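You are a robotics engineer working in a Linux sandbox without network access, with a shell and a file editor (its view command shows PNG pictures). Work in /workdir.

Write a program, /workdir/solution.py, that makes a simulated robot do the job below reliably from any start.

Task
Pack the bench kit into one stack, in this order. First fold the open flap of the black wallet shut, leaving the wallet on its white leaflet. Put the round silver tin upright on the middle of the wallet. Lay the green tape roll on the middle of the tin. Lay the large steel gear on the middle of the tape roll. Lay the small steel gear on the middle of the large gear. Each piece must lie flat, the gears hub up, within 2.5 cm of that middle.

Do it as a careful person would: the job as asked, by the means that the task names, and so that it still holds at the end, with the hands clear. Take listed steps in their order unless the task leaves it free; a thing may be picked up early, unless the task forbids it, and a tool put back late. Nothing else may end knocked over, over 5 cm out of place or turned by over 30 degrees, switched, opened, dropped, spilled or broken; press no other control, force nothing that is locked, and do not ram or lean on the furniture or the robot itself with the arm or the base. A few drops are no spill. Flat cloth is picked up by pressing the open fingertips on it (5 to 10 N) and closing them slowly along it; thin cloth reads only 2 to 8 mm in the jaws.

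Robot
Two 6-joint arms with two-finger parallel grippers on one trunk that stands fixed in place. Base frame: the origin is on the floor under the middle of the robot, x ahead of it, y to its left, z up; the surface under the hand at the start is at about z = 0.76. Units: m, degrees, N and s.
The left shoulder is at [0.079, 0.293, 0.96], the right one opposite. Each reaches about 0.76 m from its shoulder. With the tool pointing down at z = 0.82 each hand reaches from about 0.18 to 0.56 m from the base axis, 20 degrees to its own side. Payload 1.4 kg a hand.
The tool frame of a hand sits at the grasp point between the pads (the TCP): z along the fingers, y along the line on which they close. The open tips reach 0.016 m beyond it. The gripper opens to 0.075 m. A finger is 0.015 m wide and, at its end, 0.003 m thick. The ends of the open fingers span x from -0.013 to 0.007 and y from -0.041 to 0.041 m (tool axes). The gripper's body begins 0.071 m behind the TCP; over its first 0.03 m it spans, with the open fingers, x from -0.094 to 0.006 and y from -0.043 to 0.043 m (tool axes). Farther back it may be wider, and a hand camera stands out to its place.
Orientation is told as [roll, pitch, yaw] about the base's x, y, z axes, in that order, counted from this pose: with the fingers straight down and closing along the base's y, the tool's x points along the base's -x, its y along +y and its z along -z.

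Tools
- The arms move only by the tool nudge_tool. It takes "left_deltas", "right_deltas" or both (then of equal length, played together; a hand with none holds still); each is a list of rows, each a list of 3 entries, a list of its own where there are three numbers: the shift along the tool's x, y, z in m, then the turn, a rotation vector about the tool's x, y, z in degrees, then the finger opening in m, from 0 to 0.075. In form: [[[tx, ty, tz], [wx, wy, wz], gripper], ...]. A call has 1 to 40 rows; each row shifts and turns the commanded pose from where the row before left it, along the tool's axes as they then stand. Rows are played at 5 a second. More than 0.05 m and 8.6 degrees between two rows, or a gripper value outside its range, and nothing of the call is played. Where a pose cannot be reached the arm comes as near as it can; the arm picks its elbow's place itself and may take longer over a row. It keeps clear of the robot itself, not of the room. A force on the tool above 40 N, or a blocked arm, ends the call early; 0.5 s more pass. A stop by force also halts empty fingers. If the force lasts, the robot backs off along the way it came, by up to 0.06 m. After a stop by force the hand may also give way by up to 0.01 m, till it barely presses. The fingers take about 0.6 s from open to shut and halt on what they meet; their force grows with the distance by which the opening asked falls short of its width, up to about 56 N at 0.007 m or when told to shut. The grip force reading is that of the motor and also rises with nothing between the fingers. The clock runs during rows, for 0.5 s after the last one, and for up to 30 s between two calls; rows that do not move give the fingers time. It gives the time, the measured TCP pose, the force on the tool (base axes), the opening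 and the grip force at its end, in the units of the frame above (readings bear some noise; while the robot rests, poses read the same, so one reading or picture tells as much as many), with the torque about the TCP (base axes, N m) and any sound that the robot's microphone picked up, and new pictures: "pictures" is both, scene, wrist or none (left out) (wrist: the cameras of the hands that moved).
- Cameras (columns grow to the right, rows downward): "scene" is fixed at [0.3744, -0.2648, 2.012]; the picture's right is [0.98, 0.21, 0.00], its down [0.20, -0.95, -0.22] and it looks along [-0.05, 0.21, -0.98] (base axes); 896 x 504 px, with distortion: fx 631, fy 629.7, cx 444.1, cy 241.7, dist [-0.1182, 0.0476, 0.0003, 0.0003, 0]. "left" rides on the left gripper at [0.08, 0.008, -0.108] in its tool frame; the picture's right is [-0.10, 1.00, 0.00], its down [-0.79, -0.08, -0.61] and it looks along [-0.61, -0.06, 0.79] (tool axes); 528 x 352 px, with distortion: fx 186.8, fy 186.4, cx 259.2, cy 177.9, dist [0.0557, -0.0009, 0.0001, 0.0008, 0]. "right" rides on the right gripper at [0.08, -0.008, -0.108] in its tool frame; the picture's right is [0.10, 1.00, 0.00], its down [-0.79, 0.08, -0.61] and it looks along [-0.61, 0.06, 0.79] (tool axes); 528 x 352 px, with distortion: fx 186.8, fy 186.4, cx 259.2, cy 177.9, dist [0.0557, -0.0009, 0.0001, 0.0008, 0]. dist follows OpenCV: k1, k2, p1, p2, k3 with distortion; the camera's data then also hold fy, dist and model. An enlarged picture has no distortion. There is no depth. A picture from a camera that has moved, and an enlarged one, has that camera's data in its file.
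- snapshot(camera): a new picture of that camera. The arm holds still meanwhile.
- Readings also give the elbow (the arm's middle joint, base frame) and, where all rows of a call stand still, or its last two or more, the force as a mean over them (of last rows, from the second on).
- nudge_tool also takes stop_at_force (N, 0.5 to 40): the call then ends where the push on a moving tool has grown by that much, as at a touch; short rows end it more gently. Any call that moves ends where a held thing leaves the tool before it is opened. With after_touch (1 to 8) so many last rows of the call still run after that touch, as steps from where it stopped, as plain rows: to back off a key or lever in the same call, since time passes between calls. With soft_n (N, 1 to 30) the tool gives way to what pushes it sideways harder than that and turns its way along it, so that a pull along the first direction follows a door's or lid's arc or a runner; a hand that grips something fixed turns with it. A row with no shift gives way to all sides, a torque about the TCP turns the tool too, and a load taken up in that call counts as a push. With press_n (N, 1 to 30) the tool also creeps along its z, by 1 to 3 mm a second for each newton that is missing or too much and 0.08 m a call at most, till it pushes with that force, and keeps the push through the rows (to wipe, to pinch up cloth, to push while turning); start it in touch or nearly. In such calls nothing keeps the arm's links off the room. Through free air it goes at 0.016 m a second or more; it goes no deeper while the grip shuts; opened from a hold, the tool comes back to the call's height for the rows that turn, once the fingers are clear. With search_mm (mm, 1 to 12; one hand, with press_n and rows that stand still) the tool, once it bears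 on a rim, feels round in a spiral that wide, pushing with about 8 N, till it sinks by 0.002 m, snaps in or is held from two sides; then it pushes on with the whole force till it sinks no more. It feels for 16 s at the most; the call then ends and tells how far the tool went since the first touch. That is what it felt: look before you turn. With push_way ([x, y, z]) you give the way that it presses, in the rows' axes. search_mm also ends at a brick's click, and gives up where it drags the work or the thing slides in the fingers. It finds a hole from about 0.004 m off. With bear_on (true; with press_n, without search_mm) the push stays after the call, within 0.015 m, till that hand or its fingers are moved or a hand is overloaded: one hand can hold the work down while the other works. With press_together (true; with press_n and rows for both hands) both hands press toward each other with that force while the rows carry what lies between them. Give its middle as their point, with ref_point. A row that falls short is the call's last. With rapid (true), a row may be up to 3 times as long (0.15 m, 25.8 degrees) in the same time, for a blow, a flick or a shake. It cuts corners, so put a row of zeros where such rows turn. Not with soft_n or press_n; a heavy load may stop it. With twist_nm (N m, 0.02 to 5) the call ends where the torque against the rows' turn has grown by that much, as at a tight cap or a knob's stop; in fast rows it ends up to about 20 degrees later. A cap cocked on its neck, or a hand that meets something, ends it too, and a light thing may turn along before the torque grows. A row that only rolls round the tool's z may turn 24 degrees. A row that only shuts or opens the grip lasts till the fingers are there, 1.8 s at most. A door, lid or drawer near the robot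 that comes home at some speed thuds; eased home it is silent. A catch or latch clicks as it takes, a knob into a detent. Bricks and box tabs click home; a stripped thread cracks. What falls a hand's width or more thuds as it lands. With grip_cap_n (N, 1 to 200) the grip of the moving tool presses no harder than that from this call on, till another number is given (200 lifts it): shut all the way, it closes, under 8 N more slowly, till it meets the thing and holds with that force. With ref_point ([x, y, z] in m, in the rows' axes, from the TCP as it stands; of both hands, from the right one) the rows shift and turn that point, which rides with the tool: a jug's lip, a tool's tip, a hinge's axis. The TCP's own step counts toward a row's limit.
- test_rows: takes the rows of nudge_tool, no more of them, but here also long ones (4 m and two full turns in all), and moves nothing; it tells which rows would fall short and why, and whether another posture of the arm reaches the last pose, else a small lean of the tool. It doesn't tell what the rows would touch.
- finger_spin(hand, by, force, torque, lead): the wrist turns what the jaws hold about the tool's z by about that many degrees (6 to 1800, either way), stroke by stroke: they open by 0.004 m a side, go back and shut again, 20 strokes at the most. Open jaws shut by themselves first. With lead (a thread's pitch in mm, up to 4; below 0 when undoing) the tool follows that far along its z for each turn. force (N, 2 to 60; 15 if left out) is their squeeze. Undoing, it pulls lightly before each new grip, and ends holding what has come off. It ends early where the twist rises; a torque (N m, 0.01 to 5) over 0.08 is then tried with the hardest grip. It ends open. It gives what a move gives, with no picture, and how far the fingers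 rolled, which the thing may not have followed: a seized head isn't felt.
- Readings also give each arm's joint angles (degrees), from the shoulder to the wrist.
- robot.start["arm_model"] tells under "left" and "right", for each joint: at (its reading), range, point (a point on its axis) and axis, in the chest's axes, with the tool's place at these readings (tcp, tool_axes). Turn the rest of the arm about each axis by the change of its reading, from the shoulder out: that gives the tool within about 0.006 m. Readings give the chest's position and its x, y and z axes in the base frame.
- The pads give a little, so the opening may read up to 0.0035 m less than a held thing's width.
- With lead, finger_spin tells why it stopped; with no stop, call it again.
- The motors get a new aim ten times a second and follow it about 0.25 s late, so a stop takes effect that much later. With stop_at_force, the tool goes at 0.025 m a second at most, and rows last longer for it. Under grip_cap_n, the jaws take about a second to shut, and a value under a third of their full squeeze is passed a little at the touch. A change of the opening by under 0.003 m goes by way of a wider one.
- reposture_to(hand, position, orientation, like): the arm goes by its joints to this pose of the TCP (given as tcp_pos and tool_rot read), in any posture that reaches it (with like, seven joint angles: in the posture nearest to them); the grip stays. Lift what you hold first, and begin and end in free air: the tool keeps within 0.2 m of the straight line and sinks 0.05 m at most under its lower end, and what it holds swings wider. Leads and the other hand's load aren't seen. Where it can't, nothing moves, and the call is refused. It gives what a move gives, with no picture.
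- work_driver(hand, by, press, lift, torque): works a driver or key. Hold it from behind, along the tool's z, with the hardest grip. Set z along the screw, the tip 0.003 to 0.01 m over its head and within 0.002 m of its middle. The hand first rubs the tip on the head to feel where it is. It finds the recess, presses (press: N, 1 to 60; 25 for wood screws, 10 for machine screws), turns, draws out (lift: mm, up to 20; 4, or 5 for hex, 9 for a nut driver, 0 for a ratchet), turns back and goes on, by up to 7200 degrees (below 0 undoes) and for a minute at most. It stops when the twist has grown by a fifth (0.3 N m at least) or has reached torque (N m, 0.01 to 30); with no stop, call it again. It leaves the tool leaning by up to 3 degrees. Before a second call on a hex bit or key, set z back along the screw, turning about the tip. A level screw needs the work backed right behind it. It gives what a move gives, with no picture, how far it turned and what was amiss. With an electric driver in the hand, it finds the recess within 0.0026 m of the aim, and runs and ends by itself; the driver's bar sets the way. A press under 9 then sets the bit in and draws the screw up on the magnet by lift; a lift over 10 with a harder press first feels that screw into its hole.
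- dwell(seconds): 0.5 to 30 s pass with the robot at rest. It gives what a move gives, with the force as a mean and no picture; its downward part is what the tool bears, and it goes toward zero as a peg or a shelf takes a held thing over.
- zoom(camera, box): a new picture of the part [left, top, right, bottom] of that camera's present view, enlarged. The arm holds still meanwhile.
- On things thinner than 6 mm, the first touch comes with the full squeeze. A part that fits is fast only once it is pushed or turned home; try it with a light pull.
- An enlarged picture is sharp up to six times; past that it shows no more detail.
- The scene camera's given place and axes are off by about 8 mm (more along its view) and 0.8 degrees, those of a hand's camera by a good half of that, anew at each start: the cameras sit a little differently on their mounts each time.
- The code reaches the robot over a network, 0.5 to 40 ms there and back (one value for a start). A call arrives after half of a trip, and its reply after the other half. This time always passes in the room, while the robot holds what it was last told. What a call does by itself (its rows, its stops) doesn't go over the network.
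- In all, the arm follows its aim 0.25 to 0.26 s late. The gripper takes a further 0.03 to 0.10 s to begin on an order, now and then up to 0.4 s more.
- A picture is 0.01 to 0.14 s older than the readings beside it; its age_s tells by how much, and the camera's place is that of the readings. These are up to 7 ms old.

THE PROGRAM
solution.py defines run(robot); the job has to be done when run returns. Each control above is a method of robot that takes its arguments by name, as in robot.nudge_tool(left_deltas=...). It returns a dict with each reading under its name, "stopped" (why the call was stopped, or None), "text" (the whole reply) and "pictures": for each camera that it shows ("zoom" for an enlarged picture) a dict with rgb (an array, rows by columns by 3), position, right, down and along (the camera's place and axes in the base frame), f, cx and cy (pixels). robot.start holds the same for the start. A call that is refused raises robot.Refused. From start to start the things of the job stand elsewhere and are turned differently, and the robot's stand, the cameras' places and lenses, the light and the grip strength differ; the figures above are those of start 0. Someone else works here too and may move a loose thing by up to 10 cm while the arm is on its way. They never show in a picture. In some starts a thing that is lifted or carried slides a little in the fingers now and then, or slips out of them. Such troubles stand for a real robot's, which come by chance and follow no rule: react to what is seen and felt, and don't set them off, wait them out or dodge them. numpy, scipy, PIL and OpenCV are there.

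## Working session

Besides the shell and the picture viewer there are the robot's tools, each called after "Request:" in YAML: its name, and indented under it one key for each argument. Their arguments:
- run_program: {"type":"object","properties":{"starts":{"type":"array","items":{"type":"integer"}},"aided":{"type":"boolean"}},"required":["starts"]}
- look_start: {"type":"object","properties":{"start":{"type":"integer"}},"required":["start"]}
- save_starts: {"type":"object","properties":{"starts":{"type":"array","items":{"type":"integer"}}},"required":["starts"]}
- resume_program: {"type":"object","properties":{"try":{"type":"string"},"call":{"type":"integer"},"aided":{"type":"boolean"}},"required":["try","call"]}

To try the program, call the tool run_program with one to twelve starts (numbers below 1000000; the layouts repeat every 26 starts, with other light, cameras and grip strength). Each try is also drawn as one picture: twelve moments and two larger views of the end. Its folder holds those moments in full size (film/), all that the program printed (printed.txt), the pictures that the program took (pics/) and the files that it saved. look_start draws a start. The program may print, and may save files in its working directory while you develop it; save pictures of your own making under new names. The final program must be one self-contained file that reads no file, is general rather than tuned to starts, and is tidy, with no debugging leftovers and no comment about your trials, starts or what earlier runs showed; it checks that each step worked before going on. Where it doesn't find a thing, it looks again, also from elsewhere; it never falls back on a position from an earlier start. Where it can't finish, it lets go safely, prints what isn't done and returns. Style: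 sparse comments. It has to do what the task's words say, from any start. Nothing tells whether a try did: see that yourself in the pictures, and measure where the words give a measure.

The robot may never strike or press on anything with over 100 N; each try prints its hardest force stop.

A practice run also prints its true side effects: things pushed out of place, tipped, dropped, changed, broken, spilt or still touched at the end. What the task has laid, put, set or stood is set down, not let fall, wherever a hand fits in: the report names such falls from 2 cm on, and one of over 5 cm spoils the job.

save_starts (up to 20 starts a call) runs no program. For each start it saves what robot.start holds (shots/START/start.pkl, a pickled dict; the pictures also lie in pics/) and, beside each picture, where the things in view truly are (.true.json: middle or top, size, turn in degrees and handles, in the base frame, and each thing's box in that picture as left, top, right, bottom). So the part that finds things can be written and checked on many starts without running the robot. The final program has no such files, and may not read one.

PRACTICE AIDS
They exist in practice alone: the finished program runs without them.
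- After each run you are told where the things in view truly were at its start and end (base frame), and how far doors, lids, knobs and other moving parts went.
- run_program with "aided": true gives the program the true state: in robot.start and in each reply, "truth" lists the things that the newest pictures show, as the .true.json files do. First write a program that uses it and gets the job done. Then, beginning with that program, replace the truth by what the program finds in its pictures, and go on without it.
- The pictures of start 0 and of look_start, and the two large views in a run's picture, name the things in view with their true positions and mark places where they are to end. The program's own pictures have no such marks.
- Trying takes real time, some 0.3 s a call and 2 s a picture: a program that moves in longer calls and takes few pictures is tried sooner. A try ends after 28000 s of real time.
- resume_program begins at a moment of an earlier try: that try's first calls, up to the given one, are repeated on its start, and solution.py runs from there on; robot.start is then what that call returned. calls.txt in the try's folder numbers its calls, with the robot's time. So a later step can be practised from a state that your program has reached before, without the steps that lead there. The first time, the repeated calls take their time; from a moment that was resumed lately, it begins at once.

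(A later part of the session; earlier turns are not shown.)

Request:
run_program:
  starts: [110,107,124,127,128,129,114,112,108,122]

```text
start 110: the program ran to its end; ended at 335 s after 254 calls; force stops 0; side effects: none; picture: runs/036_start110/film.png
truly, at the start (base frame, m): wallet flap middle [0.475, 0.541, 0.791], turned to 150.0 degrees (shut 0.0, open 175.0); grease tin middle [0.269, 0.481, 0.773], turned -45.0 degrees; wallet middle [0.437, 0.444, 0.767], turned 69.0 degrees; insulating tape middle [0.574, 0.136, 0.769], turned 38.0 degrees; grease tin lid middle [0.269, 0.481, 0.784], turned -45.0 degrees; large spur gear middle [0.488, 0.167, 0.768], turned 68.0 degrees; small spur gear middle [0.305, 0.249, 0.768], turned -149.0 degrees; hollow-ended pulley middle [0.311, 0.663, 0.79], turned to 0.0 degrees (shut 0.0, open 360.0); five-way motor plug middle [0.302, 0.633, 0.764], turned 32.0 degrees; motor lead middle [0.326, 0.617, 0.766]; ferrite-lead round stepper motor middle [0.312, 0.664, 0.77], turned -46.0 degrees; brushed motor middle [0.215, 0.737, 0.779], turned 136.0 degrees; pinion middle [0.369, 0.611, 0.79], turned to -0.0 degrees (shut 0.0, open 360.0); brass-pinion round stepper motor middle [0.368, 0.612, 0.771], turned -101.0 degrees; motor lead middle [0.329, 0.69, 0.771]; phase wire middle [0.168, 0.776, 0.767]
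truly, at the end (base frame, m): wallet flap middle [0.434, 0.443, 0.775], turned to -0.0 degrees (shut 0.0, open 175.0); grease tin middle [0.434, 0.437, 0.792], turned -77.0 degrees; wallet middle [0.434, 0.443, 0.765], turned 80.0 degrees; insulating tape middle [0.44, 0.439, 0.817], turned 81.0 degrees; grease tin lid middle [0.434, 0.437, 0.803], turned -77.0 degrees; large spur gear middle [0.443, 0.439, 0.834], turned 112.0 degrees; small spur gear middle [0.445, 0.44, 0.85], turned -159.0 degrees; hollow-ended pulley middle [0.311, 0.663, 0.79], turned to 0.0 degrees (shut 0.0, open 360.0); brushed motor middle [0.215, 0.737, 0.779], turned 136.0 degrees; five-way motor plug middle [0.302, 0.633, 0.764], turned 32.0 degrees; ferrite-lead round stepper motor middle [0.312, 0.664, 0.77], turned -46.0 degrees; motor lead middle [0.326, 0.617, 0.766]; pinion middle [0.369, 0.611, 0.79], turned to -0.0 degrees (shut 0.0, open 360.0); motor lead middle [0.329, 0.69, 0.771]; phase wire middle [0.168, 0.776, 0.767]; brass gear middle [0.283, 0.813, 0.818], turned to 0.0 degrees (shut 0.0, open 360.0)
truly, parts that move: wallet flap turns from 0 (shut) to 175 (open) degrees: 150 at the start, -0 to 150 on the way, -0 at the end; hollow-ended pulley turns from 0 (shut) to 360 (open) degrees: 0 at the start, 0 to 0 on the way, 0 at the end; pinion turns from 0 (shut) to 360 (open) degrees: -0 at the start, -0 to -0 on the way, -0 at the end; pinion turns from 0 (shut) to 360 (open) degrees: -0 at the start, -0 to -0 on the way, -0 at the end; pinion turns from 0 (shut) to 360 (open) degrees: -0 at the start, -0 to -0 on the way, -0 at the end; pinion turns from 0 (shut) to 360 (open) degrees: -0 at the start, -0 to -0 on the way, -0 at the end; switch lever turns from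 0 (shut) to 8 (open) degrees: -0 at the start, -0 to -0 on the way, -0 at the end; end-stop lever turns from 0 (shut) to 8 (open) degrees: -0 at the start, -0 to -0 on the way, -0 at the end

start 107: the program ran to its end; ended at 350 s after 222 calls; force stops 0; side effects: none; picture: runs/036_start107/film.png
truly, at the start (base frame, m): wallet flap middle [0.626, -0.137, 0.792], turned to 149.6 degrees (shut 0.0, open 175.0); grease tin middle [0.48, 0.15, 0.773], turned -90.0 degrees; wallet middle [0.605, -0.036, 0.767], turned -78.0 degrees; insulating tape middle [0.401, -0.175, 0.769], turned -116.0 degrees; grease tin lid middle [0.48, 0.15, 0.784], turned -90.0 degrees; large spur gear middle [0.538, -0.272, 0.768], turned -172.0 degrees; small spur gear middle [0.455, 0.016, 0.768], turned -171.0 degrees; tester power key middle [0.614, -0.25, 0.814], slid to -0.0 (shut 0.0, open 0.002); tester run key middle [0.614, -0.281, 0.814], slid to -0.0 (shut 0.0, open 0.002); tester ohm key middle [0.614, -0.312, 0.814], slid to -0.0 (shut 0.0, open 0.002); tester speed dial middle [0.645, -0.26, 0.821], turned to 0.0 degrees (shut 0.0, open 120.0); tester direction knob middle [0.645, -0.308, 0.821], turned to 0.0 degrees (shut 0.0, open 60.0); measuring jug middle [0.44, -0.53, 0.858], turned -90.0 degrees; stepper tester middle [0.65, -0.23, 0.786], turned -90.0 degrees; parts leaflet middle [0.619, -0.03, 0.762], its own corners [[0.532, 0.036, 0.76], [0.533, 0.024, 0.761], [0.686, 0.046, 0.763], [0.687, 0.056, 0.76]], 52% lying open; ultrasonic bath timer knob middle [0.595, -0.524, 0.792], turned to 0.0 degrees (shut 0.0, open 270.0)
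truly, at the end (base frame, m): wallet flap middle [0.608, -0.032, 0.775], turned to -0.0 degrees (shut 0.0, open 175.0); grease tin middle [0.599, -0.035, 0.792], turned -108.0 degrees; wallet middle [0.608, -0.032, 0.765], turned -77.0 degrees; insulating tape middle [0.599, -0.036, 0.817], turned -108.0 degrees; grease tin lid middle [0.599, -0.035, 0.803], turned -108.0 degrees; large spur gear middle [0.6, -0.035, 0.834], turned -134.0 degrees; small spur gear middle [0.599, -0.037, 0.85], turned 177.0 degrees; measuring jug middle [0.44, -0.53, 0.858], turned -90.0 degrees
truly, parts that move: wallet flap turns from 0 (shut) to 175 (open) degrees: 149.6 at the start, -0 to 154.9 on the way, -0 at the end; tester power key slides from 0 (shut) to 2 (open) mm: -0 at the start, -0 to -0 on the way, -0 at the end; tester run key slides from 0 (shut) to 2 (open) mm: -0 at the start, -0 to -0 on the way, -0 at the end; tester ohm key slides from 0 (shut) to 2 (open) mm: -0 at the start, -0 to -0 on the way, -0 at the end; tester speed dial turns from 0 (shut) to 120 (open) degrees: 0 at the start, 0 to 0 on the way, 0 at the end; tester direction knob turns from 0 (shut) to 60 (open) degrees: 0 at the start, 0 to 0 on the way, 0 at the end; ultrasonic bath timer knob turns from 0 (shut) to 270 (open) degrees: 0 at the start, 0 to 0 on the way, 0 at the end; pinion turns from 0 (shut) to 360 (open) degrees: -0 at the start, -0 to -0 on the way, -0 at the end

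start 124: the program ran to its end; ended at 415 s after 263 calls; force stops 0; side effects: none; picture: runs/036_start124/film.png
truly, at the start (base frame, m): wallet flap middle [0.705, -0.002, 0.792], turned to 149.7 degrees (shut 0.0, open 175.0); grease tin middle [0.48, 0.2, 0.773], turned -90.0 degrees; wallet middle [0.61, 0.039, 0.767], turned -23.0 degrees; insulating tape middle [0.384, -0.125, 0.769], turned -99.0 degrees; grease tin lid middle [0.48, 0.2, 0.784], turned -90.0 degrees; large spur gear middle [0.534, -0.227, 0.768], turned -117.0 degrees; small spur gear middle [0.458, -0.028, 0.768], turned 103.0 degrees; motor lead middle [0.617, 0.256, 0.766]; pinion middle [0.643, 0.221, 0.79], turned to -0.0 degrees (shut 0.0, open 360.0); five-way motor plug middle [0.612, 0.284, 0.764], turned -13.0 degrees; brass-pinion round stepper motor middle [0.642, 0.222, 0.771], turned -146.0 degrees; parts leaflet middle [0.613, 0.054, 0.762], its own corners [[0.509, 0.021, 0.76], [0.519, 0.015, 0.761], [0.59, 0.153, 0.763], [0.581, 0.159, 0.76]], 52% lying open; ferrite-lead round stepper motor middle [0.64, 0.299, 0.77], turned -91.0 degrees; tester power key middle [0.614, -0.2, 0.814], slid to -0.0 (shut 0.0, open 0.002); pinion middle [0.692, 0.209, 0.784], turned to -0.0 degrees (shut 0.0, open 360.0); measuring jug middle [0.44, -0.48, 0.858], turned -90.0 degrees
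truly, at the end (base frame, m): wallet flap middle [0.613, 0.031, 0.774], turned to -0.0 degrees (shut 0.0, open 175.0); grease tin middle [0.608, 0.035, 0.792], turned -105.0 degrees; wallet middle [0.613, 0.031, 0.765], turned -25.0 degrees; insulating tape middle [0.609, 0.037, 0.816], turned -100.0 degrees; grease tin lid middle [0.608, 0.035, 0.803], turned -105.0 degrees; large spur gear middle [0.61, 0.037, 0.834], turned -81.0 degrees; small spur gear middle [0.608, 0.038, 0.85], turned 118.0 degrees; measuring jug middle [0.44, -0.48, 0.858], turned -90.0 degrees
truly, parts that move: wallet flap turns from 0 (shut) to 175 (open) degrees: 149.7 at the start, -0 to 150.7 on the way, -0 at the end; pinion turns from 0 (shut) to 360 (open) degrees: -0 at the start, -0 to -0 on the way, -0 at the end; tester power key slides from 0 (shut) to 2 (open) mm: -0 at the start, -0 to -0 on the way, -0 at the end; pinion turns from 0 (shut) to 360 (open) degrees: -0 at the start, -0 to -0 on the way, -0 at the end; tester speed dial turns from 0 (shut) to 120 (open) degrees: 0 at the start, 0 to 0 on the way, 0 at the end; end-stop lever turns from 0 (shut) to 8 (open) degrees: -0 at the start, -0 to -0 on the way, -0 at the end; switch lever turns from 0 (shut) to 8 (open) degrees: -0 at the start, -0 to -0 on the way, -0 at the end; tester run key slides from 0 (shut) to 2 (open) mm: -0 at the start, -0 to -0 on the way, -0 at the end

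start 127: the program ran to its end; ended at 375 s after 246 calls; force stops 0; side effects: none; picture: runs/036_start127/film.png
truly, at the start (base frame, m): wallet flap middle [0.615, 0.008, 0.792], turned to 149.7 degrees (shut 0.0, open 175.0); grease tin middle [0.48, 0.15, 0.773], turned -90.0 degrees; wallet middle [0.513, -0.012, 0.767], turned 11.0 degrees; insulating tape middle [0.402, -0.205, 0.769], turned 44.0 degrees; grease tin lid middle [0.48, 0.15, 0.784], turned -90.0 degrees; large spur gear middle [0.495, -0.247, 0.768], turned 105.0 degrees; small spur gear middle [0.354, 0.166, 0.768], turned 154.0 degrees; parts leaflet middle [0.507, 0.002, 0.762], its own corners [[0.44, -0.084, 0.76], [0.452, -0.084, 0.761], [0.432, 0.07, 0.763], [0.421, 0.071, 0.76]], 52% lying open; motor lead middle [0.617, 0.206, 0.766]; five-way motor plug middle [0.612, 0.234, 0.764], turned -13.0 degrees; pinion middle [0.643, 0.171, 0.79], turned to -0.0 degrees (shut 0.0, open 360.0); hollow-ended pulley middle [0.638, 0.249, 0.79], turned to 0.0 degrees (shut 0.0, open 360.0); brass-pinion round stepper motor middle [0.642, 0.172, 0.771], turned -146.0 degrees; ferrite-lead round stepper motor middle [0.64, 0.249, 0.77], turned -91.0 degrees; tester power key middle [0.614, -0.25, 0.814], slid to -0.0 (shut 0.0, open 0.002); motor lead middle [0.671, 0.255, 0.771]
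truly, at the end (base frame, m): wallet flap middle [0.521, -0.018, 0.775], turned to -0.0 degrees (shut 0.0, open 175.0); grease tin middle [0.514, -0.02, 0.792], turned -108.0 degrees; wallet middle [0.521, -0.018, 0.765], turned 14.0 degrees; insulating tape middle [0.514, -0.019, 0.817], turned 74.0 degrees; grease tin lid middle [0.514, -0.02, 0.803], turned -108.0 degrees; large spur gear middle [0.513, -0.02, 0.834], turned 128.0 degrees; small spur gear middle [0.513, -0.019, 0.85], turned 155.0 degrees; measuring jug middle [0.44, -0.53, 0.858], turned -90.0 degrees
truly, parts that move: wallet flap turns from 0 (shut) to 175 (open) degrees: 149.7 at the start, -0 to 149.7 on the way, -0 at the end; pinion turns from 0 (shut) to 360 (open) degrees: -0 at the start, -0 to -0 on the way, -0 at the end; hollow-ended pulley turns from 0 (shut) to 360 (open) degrees: 0 at the start, 0 to 0 on the way, 0 at the end; tester power key slides from 0 (shut) to 2 (open) mm: -0 at the start, -0 to -0 on the way, -0 at the end; tester run key slides from 0 (shut) to 2 (open) mm: -0 at the start, -0 to -0 on the way, -0 at the end; tester speed dial turns from 0 (shut) to 120 (open) degrees: 0 at the start, 0 to 0 on the way, 0 at the end; tester ohm key slides from 0 (shut) to 2 (open) mm: -0 at the start, -0 to -0 on the way, -0 at the end; tester direction knob turns from 0 (shut) to 60 (open) degrees: 0 at the start, 0 to 0 on the way, 0 at the end

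start 128: the program ran to its end; ended at 361 s after 216 calls; force stops 0; side effects: none; picture: runs/036_start128/film.png
truly, at the start (base frame, m): wallet flap middle [0.514, 0.02, 0.792], turned to 149.2 degrees (shut 0.0, open 175.0); grease tin middle [0.48, 0.1, 0.773], turned -90.0 degrees; wallet middle [0.594, -0.045, 0.767], turned 141.0 degrees; insulating tape middle [0.426, -0.286, 0.769], turned 102.0 degrees; grease tin lid middle [0.48, 0.1, 0.784], turned -90.0 degrees; large spur gear middle [0.516, -0.252, 0.768], turned -78.0 degrees; small spur gear middle [0.413, -0.072, 0.768], turned -142.0 degrees; tester power key middle [0.614, -0.3, 0.814], slid to -0.0 (shut 0.0, open 0.002); parts leaflet middle [0.587, -0.059, 0.762], its own corners [[0.696, -0.056, 0.76], [0.688, -0.047, 0.761], [0.582, -0.16, 0.763], [0.588, -0.169, 0.76]], 52% lying open; phase wire middle [0.617, 0.39, 0.765]; phase wire middle [0.617, 0.385, 0.766]; phase wire middle [0.617, 0.38, 0.767]; tester run key middle [0.614, -0.331, 0.814], slid to -0.0 (shut 0.0, open 0.002); rubber stamp middle [0.62, 0.63, 0.794], turned -90.0 degrees; tester ohm key middle [0.614, -0.362, 0.814], slid to -0.0 (shut 0.0, open 0.002); tester speed dial middle [0.645, -0.31, 0.821], turned to 0.0 degrees (shut 0.0, open 120.0)
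truly, at the end (base frame, m): wallet flap middle [0.61, -0.056, 0.775], turned to -0.0 degrees (shut 0.0, open 175.0); grease tin middle [0.619, -0.062, 0.792], turned -110.0 degrees; wallet middle [0.61, -0.056, 0.765], turned 142.0 degrees; insulating tape middle [0.621, -0.062, 0.817], turned 123.0 degrees; grease tin lid middle [0.619, -0.062, 0.803], turned -110.0 degrees; large spur gear middle [0.624, -0.061, 0.834], turned -61.0 degrees; small spur gear middle [0.623, -0.062, 0.85], turned -153.0 degrees; measuring jug middle [0.44, -0.58, 0.858], turned -90.0 degrees; vice screw bar middle [0.225, 0.99, 0.806], turned to 0.0 degrees (shut 0.0, open 200.0); vice jaw middle [0.3, 0.99, 0.83], slid to 0.0 (shut 0.0, open 0.08)
truly, parts that move: wallet flap turns from 0 (shut) to 175 (open) degrees: 149.2 at the start, -0 to 149.3 on the way, -0 at the end; tester power key slides from 0 (shut) to 2 (open) mm: -0 at the start, -0 to -0 on the way, -0 at the end; tester run key slides from 0 (shut) to 2 (open) mm: -0 at the start, -0 to -0 on the way, -0 at the end; tester ohm key slides from 0 (shut) to 2 (open) mm: -0 at the start, -0 to -0 on the way, -0 at the end; tester speed dial turns from 0 (shut) to 120 (open) degrees: 0 at the start, 0 to 0 on the way, 0 at the end; tester direction knob turns from 0 (shut) to 60 (open) degrees: 0 at the start, 0 to 0 on the way, 0 at the end; vice screw bar turns from 0 (shut) to 200 (open) degrees: 0 at the start, 0 to 0 on the way, 0 at the end; vice jaw slides from 0 (shut) to 80 (open) mm: 0 at the start, 0 to 0 on the way, 0 at the end

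start 129: the program ran to its end; ended at 364 s after 230 calls; force stops 0; side effects: none; picture: runs/036_start129/film.png
truly, at the start (base frame, m): wallet flap middle [0.571, -0.053, 0.789], turned to 150.7 degrees (shut 0.0, open 175.0); grease tin middle [0.48, 0.15, 0.773], turned -90.0 degrees; wallet middle [0.602, 0.047, 0.768], turned -107.0 degrees; insulating tape middle [0.458, -0.228, 0.769], turned 87.0 degrees; grease tin lid middle [0.48, 0.15, 0.784], turned -90.0 degrees; large spur gear middle [0.477, -0.064, 0.768], turned 121.0 degrees; small spur gear middle [0.327, 0.058, 0.768], turned 148.0 degrees; tester power key middle [0.614, -0.25, 0.814], slid to -0.0 (shut 0.0, open 0.002); tester run key middle [0.614, -0.281, 0.814], slid to -0.0 (shut 0.0, open 0.002); tester ohm key middle [0.614, -0.312, 0.814], slid to -0.0 (shut 0.0, open 0.002); tester speed dial middle [0.645, -0.26, 0.821], turned to 0.0 degrees (shut 0.0, open 120.0); tester direction knob middle [0.645, -0.308, 0.821], turned to 0.0 degrees (shut 0.0, open 60.0); motor lead middle [0.617, 0.206, 0.766]; five-way motor plug middle [0.612, 0.234, 0.764], turned -13.0 degrees; stepper tester middle [0.65, -0.23, 0.786], turned -90.0 degrees; pinion middle [0.643, 0.171, 0.79], turned to -0.0 degrees (shut 0.0, open 360.0)
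truly, at the end (base frame, m): wallet flap middle [0.608, 0.049, 0.775], turned to -0.0 degrees (shut 0.0, open 175.0); wallet middle [0.608, 0.049, 0.765], turned -107.0 degrees; insulating tape middle [0.615, 0.055, 0.817], turned 115.0 degrees; grease tin lid middle [0.61, 0.055, 0.803], turned -96.0 degrees; large spur gear middle [0.613, 0.054, 0.834], turned 138.0 degrees; small spur gear middle [0.614, 0.056, 0.85], turned 164.0 degrees; measuring jug middle [0.44, -0.53, 0.858], turned -90.0 degrees
truly, parts that move: wallet flap turns from 0 (shut) to 175 (open) degrees: 150.7 at the start, -0 to 154.4 on the way, -0 at the end; tester power key slides from 0 (shut) to 2 (open) mm: -0 at the start, -0 to -0 on the way, -0 at the end; tester run key slides from 0 (shut) to 2 (open) mm: -0 at the start, -0 to -0 on the way, -0 at the end; tester ohm key slides from 0 (shut) to 2 (open) mm: -0 at the start, -0 to -0 on the way, -0 at the end; tester speed dial turns from 0 (shut) to 120 (open) degrees: 0 at the start, 0 to 0 on the way, 0 at the end; tester direction knob turns from 0 (shut) to 60 (open) degrees: 0 at the start, 0 to 0 on the way, 0 at the end; pinion turns from 0 (shut) to 360 (open) degrees: -0 at the start, -0 to -0 on the way, -0 at the end; ultrasonic bath timer knob turns from 0 (shut) to 270 (open) degrees: 0 at the start, 0 to 0 on the way, 0 at the end

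start 114: the program ran to its end; ended at 448 s after 277 calls; force stops 0; side effects: none; picture: runs/036_start114/film.png
truly, at the start (base frame, m): wallet flap middle [0.442, -0.062, 0.791], turned to 150.0 degrees (shut 0.0, open 175.0); grease tin middle [0.43, 0.15, 0.773], turned -90.0 degrees; wallet middle [0.543, -0.04, 0.767], turned -168.0 degrees; insulating tape middle [0.306, -0.289, 0.769], turned -149.0 degrees; grease tin lid middle [0.43, 0.15, 0.784], turned -90.0 degrees; large spur gear middle [0.445, -0.148, 0.768], turned 169.0 degrees; small spur gear middle [0.399, 0.063, 0.768], turned 25.0 degrees; motor lead middle [0.567, 0.206, 0.766]; pinion middle [0.593, 0.171, 0.79], turned to -0.0 degrees (shut 0.0, open 360.0); five-way motor plug middle [0.562, 0.234, 0.764], turned -13.0 degrees; brass-pinion round stepper motor middle [0.592, 0.173, 0.771], turned -146.0 degrees; hollow-ended pulley middle [0.588, 0.249, 0.79], turned to 0.0 degrees (shut 0.0, open 360.0); parts leaflet middle [0.549, -0.054, 0.762], its own corners [[0.615, 0.033, 0.76], [0.603, 0.033, 0.761], [0.626, -0.12, 0.765], [0.636, -0.122, 0.76]], 52% lying open; ferrite-lead round stepper motor middle [0.59, 0.249, 0.77], turned -91.0 degrees; tester power key middle [0.564, -0.25, 0.814], slid to -0.0 (shut 0.0, open 0.002); end-stop lead middle [0.647, 0.163, 0.782]
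truly, at the end (base frame, m): wallet flap middle [0.563, -0.036, 0.775], turned to -0.0 degrees (shut 0.0, open 175.0); grease tin middle [0.563, -0.036, 0.792], turned -111.0 degrees; wallet middle [0.563, -0.036, 0.765], turned -161.0 degrees; insulating tape middle [0.562, -0.036, 0.817], turned -80.0 degrees; grease tin lid middle [0.563, -0.036, 0.803], turned -111.0 degrees; large spur gear middle [0.561, -0.037, 0.834], turned 174.0 degrees; small spur gear middle [0.56, -0.036, 0.85], turned 5.0 degrees; measuring jug middle [0.39, -0.53, 0.858], turned -90.0 degrees
truly, parts that move: wallet flap turns from 0 (shut) to 175 (open) degrees: 150 at the start, -0 to 150 on the way, -0 at the end; pinion turns from 0 (shut) to 360 (open) degrees: -0 at the start, -0 to -0 on the way, -0 at the end; hollow-ended pulley turns from 0 (shut) to 360 (open) degrees: 0 at the start, 0 to 0 on the way, 0 at the end; tester power key slides from 0 (shut) to 2 (open) mm: -0 at the start, -0 to -0 on the way, -0 at the end; tester speed dial turns from 0 (shut) to 120 (open) degrees: 0 at the start, 0 to 0 on the way, 0 at the end; tester run key slides from 0 (shut) to 2 (open) mm: -0 at the start, -0 to -0 on the way, -0 at the end; tester ohm key slides from 0 (shut) to 2 (open) mm: -0 at the start, -0 to -0 on the way, -0 at the end; tester direction knob turns from 0 (shut) to 60 (open) degrees: 0 at the start, 0 to 0 on the way, 0 at the end

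start 112: the program ran to its end; ended at 520 s after 335 calls; force stops 0; side effects: none; picture: runs/036_start112/film.png
truly, at the start (base frame, m): wallet flap middle [0.493, -0.191, 0.792], turned to 148.6 degrees (shut 0.0, open 175.0); grease tin middle [0.43, 0.15, 0.773], turned -90.0 degrees; wallet middle [0.478, -0.089, 0.768], turned -81.0 degrees; insulating tape middle [0.362, -0.217, 0.769], turned -112.0 degrees; grease tin lid middle [0.43, 0.15, 0.784], turned -90.0 degrees; large spur gear middle [0.366, -0.126, 0.768], turned 54.0 degrees; small spur gear middle [0.351, 0.078, 0.768], turned -46.0 degrees; tester power key middle [0.564, -0.25, 0.814], slid to -0.0 (shut 0.0, open 0.002); tester run key middle [0.564, -0.281, 0.814], slid to -0.0 (shut 0.0, open 0.002); parts leaflet middle [0.493, -0.084, 0.762], its own corners [[0.411, -0.013, 0.76], [0.41, -0.025, 0.764], [0.564, -0.012, 0.762], [0.567, -0.002, 0.76]], 52% lying open; tester ohm key middle [0.564, -0.312, 0.814], slid to -0.0 (shut 0.0, open 0.002); measuring jug middle [0.39, -0.53, 0.858], turned -90.0 degrees; tester speed dial middle [0.595, -0.26, 0.821], turned to 0.0 degrees (shut 0.0, open 120.0); pinion middle [0.593, 0.171, 0.79], turned to -0.0 degrees (shut 0.0, open 360.0); motor lead middle [0.567, 0.206, 0.766]; tester direction knob middle [0.595, -0.308, 0.821], turned to 0.0 degrees (shut 0.0, open 60.0)
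truly, at the end (base frame, m): wallet flap middle [0.484, -0.071, 0.775], turned to -0.0 degrees (shut 0.0, open 175.0); grease tin middle [0.484, -0.069, 0.793], turned -91.0 degrees; wallet middle [0.484, -0.071, 0.765], turned -58.0 degrees; insulating tape middle [0.484, -0.065, 0.817], turned -75.0 degrees; grease tin lid middle [0.484, -0.068, 0.804], turned -91.0 degrees; large spur gear middle [0.436, -0.149, 0.768], turned 54.0 degrees; small spur gear middle [0.351, 0.078, 0.768], turned -46.0 degrees; parts leaflet middle [0.501, -0.067, 0.764], its own corners [[0.405, -0.043, 0.76], [0.395, -0.049, 0.763], [0.526, 0.033, 0.769], [0.543, 0.029, 0.76]], 46% lying open; tester power key middle [0.564, -0.25, 0.814], slid to -0.0 (shut 0.0, open 0.002); tester run key middle [0.564, -0.281, 0.814], slid to -0.0 (shut 0.0, open 0.002); tester ohm key middle [0.564, -0.312, 0.814], slid to -0.0 (shut 0.0, open 0.002); tester speed dial middle [0.595, -0.26, 0.821], turned to 0.0 degrees (shut 0.0, open 120.0); stepper tester middle [0.6, -0.23, 0.786], turned -90.0 degrees; tester direction knob middle [0.595, -0.308, 0.821], turned to 0.0 degrees (shut 0.0, open 60.0); measuring jug middle [0.39, -0.53, 0.858], turned -90.0 degrees; ultrasonic bath timer knob middle [0.545, -0.524, 0.792], turned to 0.0 degrees (shut 0.0, open 270.0)
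truly, parts that move: wallet flap turns from 0 (shut) to 175 (open) degrees: 148.6 at the start, -0 to 151.7 on the way, -0 at the end; tester power key slides from 0 (shut) to 2 (open) mm: -0 at the start, -0 to -0 on the way, -0 at the end; tester run key slides from 0 (shut) to 2 (open) mm: -0 at the start, -0 to -0 on the way, -0 at the end; tester ohm key slides from 0 (shut) to 2 (open) mm: -0 at the start, -0 to -0 on the way, -0 at the end; tester speed dial turns from 0 (shut) to 120 (open) degrees: 0 at the start, 0 to 0 on the way, 0 at the end; pinion turns from 0 (shut) to 360 (open) degrees: -0 at the start, -0 to -0 on the way, -0 at the end; tester direction knob turns from 0 (shut) to 60 (open) degrees: 0 at the start, 0 to 0 on the way, 0 at the end; hollow-ended pulley turns from 0 (shut) to 360 (open) degrees: 0 at the start, 0 to 0 on the way, 0 at the end

start 108: the program ran to its end; ended at 378 s after 244 calls; force stops 0; side effects: none; picture: runs/036_start108/film.png
truly, at the start (base frame, m): wallet flap middle [0.35, -0.045, 0.791], turned to 149.6 degrees (shut 0.0, open 175.0); grease tin middle [0.48, 0.1, 0.773], turned -90.0 degrees; wallet middle [0.434, -0.106, 0.767], turned 144.0 degrees; insulating tape middle [0.409, -0.352, 0.769], turned 40.0 degrees; grease tin lid middle [0.48, 0.1, 0.784], turned -90.0 degrees; large spur gear middle [0.546, -0.258, 0.768], turned -49.0 degrees; small spur gear middle [0.345, 0.041, 0.768], turned 30.0 degrees; measuring jug middle [0.44, -0.58, 0.858], turned -90.0 degrees; tester run key middle [0.614, -0.331, 0.814], slid to -0.0 (shut 0.0, open 0.002); tester ohm key middle [0.614, -0.362, 0.814], slid to -0.0 (shut 0.0, open 0.002); tester power key middle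 [0.614, -0.3, 0.814], slid to -0.0 (shut 0.0, open 0.002); parts leaflet middle [0.427, -0.12, 0.762], its own corners [[0.536, -0.111, 0.76], [0.528, -0.103, 0.761], [0.428, -0.222, 0.763], [0.435, -0.23, 0.76]], 52% lying open; tester direction knob middle [0.645, -0.358, 0.821], turned to 0.0 degrees (shut 0.0, open 60.0); tester speed dial middle [0.645, -0.31, 0.821], turned to 0.0 degrees (shut 0.0, open 120.0); stepper tester middle [0.65, -0.28, 0.786], turned -90.0 degrees; ultrasonic bath timer knob middle [0.595, -0.574, 0.792], turned to 0.0 degrees (shut 0.0, open 270.0)
truly, at the end (base frame, m): wallet flap middle [0.446, -0.069, 0.775], turned to -0.0 degrees (shut 0.0, open 175.0); grease tin middle [0.45, -0.072, 0.792], turned -106.0 degrees; wallet middle [0.446, -0.069, 0.765], turned 156.0 degrees; insulating tape middle [0.455, -0.069, 0.817], turned 80.0 degrees; grease tin lid middle [0.45, -0.072, 0.803], turned -106.0 degrees; large spur gear middle [0.458, -0.071, 0.834], turned -23.0 degrees; small spur gear middle [0.456, -0.073, 0.85], turned 52.0 degrees; measuring jug middle [0.44, -0.58, 0.858], turned -90.0 degrees; vice screw bar middle [0.225, 0.99, 0.806], turned to 0.0 degrees (shut 0.0, open 200.0); vice jaw middle [0.3, 0.99, 0.83], slid to 0.0 (shut 0.0, open 0.08)
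truly, parts that move: wallet flap turns from 0 (shut) to 175 (open) degrees: 149.6 at the start, -0 to 151 on the way, -0 at the end; tester run key slides from 0 (shut) to 2 (open) mm: -0 at the start, -0 to -0 on the way, -0 at the end; tester ohm key slides from 0 (shut) to 2 (open) mm: -0 at the start, -0 to -0 on the way, -0 at the end; tester power key slides from 0 (shut) to 2 (open) mm: -0 at the start, -0 to -0 on the way, -0 at the end; tester direction knob turns from 0 (shut) to 60 (open) degrees: 0 at the start, 0 to 0 on the way, 0 at the end; tester speed dial turns from 0 (shut) to 120 (open) degrees: 0 at the start, 0 to 0 on the way, 0 at the end; ultrasonic bath timer knob turns from 0 (shut) to 270 (open) degrees: 0 at the start, 0 to 0 on the way, 0 at the end; vice screw bar turns from 0 (shut) to 200 (open) degrees: 0 at the start, 0 to 0 on the way, 0 at the end

start 122: the program ran to its end; ended at 553 s after 336 calls; force stops 0; side effects: none; picture: runs/036_start122/film.png
truly, at the start (base frame, m): wallet flap middle [0.574, -0.101, 0.79], turned to 150.8 degrees (shut 0.0, open 175.0); grease tin middle [0.43, 0.1, 0.773], turned -90.0 degrees; wallet middle [0.573, 0.004, 0.768], turned -89.0 degrees; insulating tape middle [0.323, -0.262, 0.769], turned -37.0 degrees; grease tin lid middle [0.43, 0.1, 0.784], turned -90.0 degrees; large spur gear middle [0.448, -0.121, 0.768], turned 32.0 degrees; small spur gear middle [0.328, -0.12, 0.768], turned -89.0 degrees; tester power key middle [0.564, -0.3, 0.814], slid to -0.0 (shut 0.0, open 0.002); tester run key middle [0.564, -0.331, 0.814], slid to -0.0 (shut 0.0, open 0.002); tester ohm key middle [0.564, -0.362, 0.814], slid to -0.0 (shut 0.0, open 0.002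); tester speed dial middle [0.595, -0.31, 0.821], turned to 0.0 degrees (shut 0.0, open 120.0); tester direction knob middle [0.595, -0.358, 0.821], turned to 0.0 degrees (shut 0.0, open 60.0); stepper tester middle [0.6, -0.28, 0.786], turned -90.0 degrees; measuring jug middle [0.39, -0.58, 0.858], turned -90.0 degrees; motor lead middle [0.567, 0.156, 0.766]; pinion middle [0.593, 0.121, 0.79], turned to -0.0 degrees (shut 0.0, open 360.0)
truly, at the end (base frame, m): wallet flap middle [0.573, 0.009, 0.775], turned to -0.0 degrees (shut 0.0, open 175.0); grease tin middle [0.567, 0.004, 0.792], turned -106.0 degrees; wallet middle [0.573, 0.009, 0.765], turned -87.0 degrees; insulating tape middle [0.57, 0.004, 0.817], turned -25.0 degrees; grease tin lid middle [0.567, 0.004, 0.803], turned -106.0 degrees; large spur gear middle [0.572, 0.005, 0.834], turned 36.0 degrees; small spur gear middle [0.573, 0.002, 0.85], turned -91.0 degrees; measuring jug middle [0.39, -0.58, 0.858], turned -90.0 degrees; vice jaw middle [0.25, 0.99, 0.83], slid to 0.0 (shut 0.0, open 0.08); vice screw bar middle [0.175, 0.99, 0.806], turned to 0.0 degrees (shut 0.0, open 200.0); ultrasonic bath timer knob middle [0.545, -0.574, 0.792], turned to 0.0 degrees (shut 0.0, open 270.0)
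truly, parts that move: wallet flap turns from 0 (shut) to 175 (open) degrees: 150.8 at the start, -0 to 151.8 on the way, -0 at the end; tester power key slides from 0 (shut) to 2 (open) mm: -0 at the start, -0 to -0 on the way, -0 at the end; tester run key slides from 0 (shut) to 2 (open) mm: -0 at the start, -0 to -0 on the way, -0 at the end; tester ohm key slides from 0 (shut) to 2 (open) mm: -0 at the start, -0 to -0 on the way, -0 at the end; tester speed dial turns from 0 (shut) to 120 (open) degrees: 0 at the start, 0 to 0 on the way, 0 at the end; tester direction knob turns from 0 (shut) to 60 (open) degrees: 0 at the start, 0 to 0 on the way, 0 at the end; pinion turns from 0 (shut) to 360 (open) degrees: -0 at the start, -0 to -0 on the way, -0 at the end; ultrasonic bath timer knob turns from 0 (shut) to 270 (open) degrees: 0 at the start, 0 to 0 on the way, 0 at the end
```

```bash
cd /workdir && ls && cat dbg.py && cat dev_solution.py && ls runs | tail -12 && wc -l *.py
```

```text
__pycache__
a.txt
arm.py
b.txt
bench.pkl
build.py
built.py
dbg.py
dev.py
dev_solution.py
eyes.py
fits.pkl
fold.py
last.sh
lib0.py
m.png
m1.png
m2.png
mont.py
old
pics
plot.py
runs
shots
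solution.py
srch.py
start0
summ.py
t_b2.py
t_bath.py
t_bench.py
t_body.py
t_brute.py
t_c.py
t_chroma.py
t_crop.py
t_ctl.py
t_dim.py
t_fing.py
t_fing2.py
t_fit.py
t_gnd.py
t_gnd2.py
t_grip.py
t_hand.py
t_l1.py
t_l2.py
t_lag.py
t_lag2.py
t_lag3.py
t_lag4.py
t_lag5.py
t_lag6.py
t_lag7.py
t_marg.py
t_marg2.py
t_mk.py
t_neg.py
t_pinch.py
t_plan.py
t_q.py
t_reach.py
t_refit.py
t_refit2.py
t_reg.py
t_regw.py
t_scale.py
t_small.py
t_small2.py
t_srch.py
t_stk.py
t_tab.py
t_tall.py
t_trk.py
t_und.py
t_view.py
t_w4.py
t_w5.py
t_wal.py
t_wal2.py
t_wal3.py
t_walk.py
task.py
vis.py
wal.py
import pickle, numpy as np, os
from PIL import Image
np.set_printoptions(suppress=True, linewidth=200)
COUNT=[0]; LAST={}
def log(*a):
    print(*[np.round(x, 3 if np.abs(x).max() < 1 else 1) if isinstance(x, (np.ndarray, float)) else x for x in a], flush=True)
def record(kind, robot, view, guess, shape, seen, *more):
    from t_fit import draw
    from vis import Pose
    COUNT[0]+=1
    Image.fromarray(draw(view, shape, seen)).save(f"d{COUNT[0]:02d}_{kind}.jpg", quality=88)
    view.__dict__.pop('edges',None)
    pickle.dump((kind,view,guess,getattr(shape,'name',None),seen,more), open(f"r{COUNT[0]:02d}_{kind}.pkl","wb"))
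def peek(eyes, spot, tag=''):
    COUNT[0]+=1
    Image.fromarray(eyes.zoom("scene", eyes.scene, spot, 0.15).rgb).save(f"d{COUNT[0]:02d}_peek{tag}.jpg", quality=88)
FAILS=[0]
def fail(error):
    log("FAILED",error); FAILS[0]+=1
    if FAILS[0]>=LIMIT[0]: raise KeyError('too many failures')
LIMIT=[7]
def tamper(home):
    from vis import Pose, turn, UP
    for spot,by,spin in TAMPER:
        if not hasattr(home,'tampered') and np.linalg.norm(home.pos[:2]-spot)<0.035:
            home=Pose(home.pos+by,turn(np.radians(spin)*UP)@home.axes); home.tampered=1; log("TAMPERED",np.array(by))
    return home
TAMPER=[([0.486,-0.142],[-0.035,0,0],0),([0.391,-0.074],[0,0.04,0],12)]
import sys; sys.path.insert(0,'/workdir')
import task, traceback
def run(robot):
    sys.stdout=open('log.txt','w')
    try: task.run(robot)
    except Exception: print(traceback.format_exc())
    sys.stdout.close(); sys.stdout=sys.__stdout__
035_start19
035_start21
036_start107
036_start108
036_start110
036_start112
036_start114
036_start122
036_start124
036_start127
036_start128
036_start129
   373 arm.py
    37 build.py
  1847 built.py
    28 dbg.py
    14 dev.py
     7 dev_solution.py
   246 eyes.py
   219 fold.py
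   106 lib0.py
    13 mont.py
     9 plot.py
     7 solution.py
    49 srch.py
    10 summ.py
    19 t_b2.py
    16 t_bath.py
    13 t_bench.py
    34 t_body.py
    22 t_brute.py
    11 t_c.py
    13 t_chroma.py
     9 t_crop.py
    22 t_ctl.py
    25 t_dim.py
    18 t_fing.py
    35 t_fing2.py
    26 t_fit.py
    14 t_gnd.py
    27 t_gnd2.py
    30 t_grip.py
    15 t_hand.py
    11 t_l1.py
    18 t_l2.py
    17 t_lag.py
    20 t_lag2.py
    21 t_lag3.py
    12 t_lag4.py
    17 t_lag5.py
    19 t_lag6.py
    31 t_lag7.py
     8 t_marg.py
    20 t_marg2.py
    23 t_mk.py
    12 t_neg.py
    11 t_pinch.py
    26 t_plan.py
    16 t_q.py
     9 t_reach.py
    16 t_refit.py
    11 t_refit2.py
    14 t_reg.py
    12 t_regw.py
    18 t_scale.py
    25 t_small.py
    16 t_small2.py
    12 t_srch.py
    21 t_stk.py
     5 t_tab.py
    15 t_tall.py
    16 t_trk.py
    22 t_und.py
    49 t_view.py
    17 t_w4.py
    15 t_w5.py
    23 t_wal.py
    10 t_wal2.py
    15 t_wal3.py
    16 t_walk.py
   459 task.py
   394 vis.py
   158 wal.py
  4964 total
```

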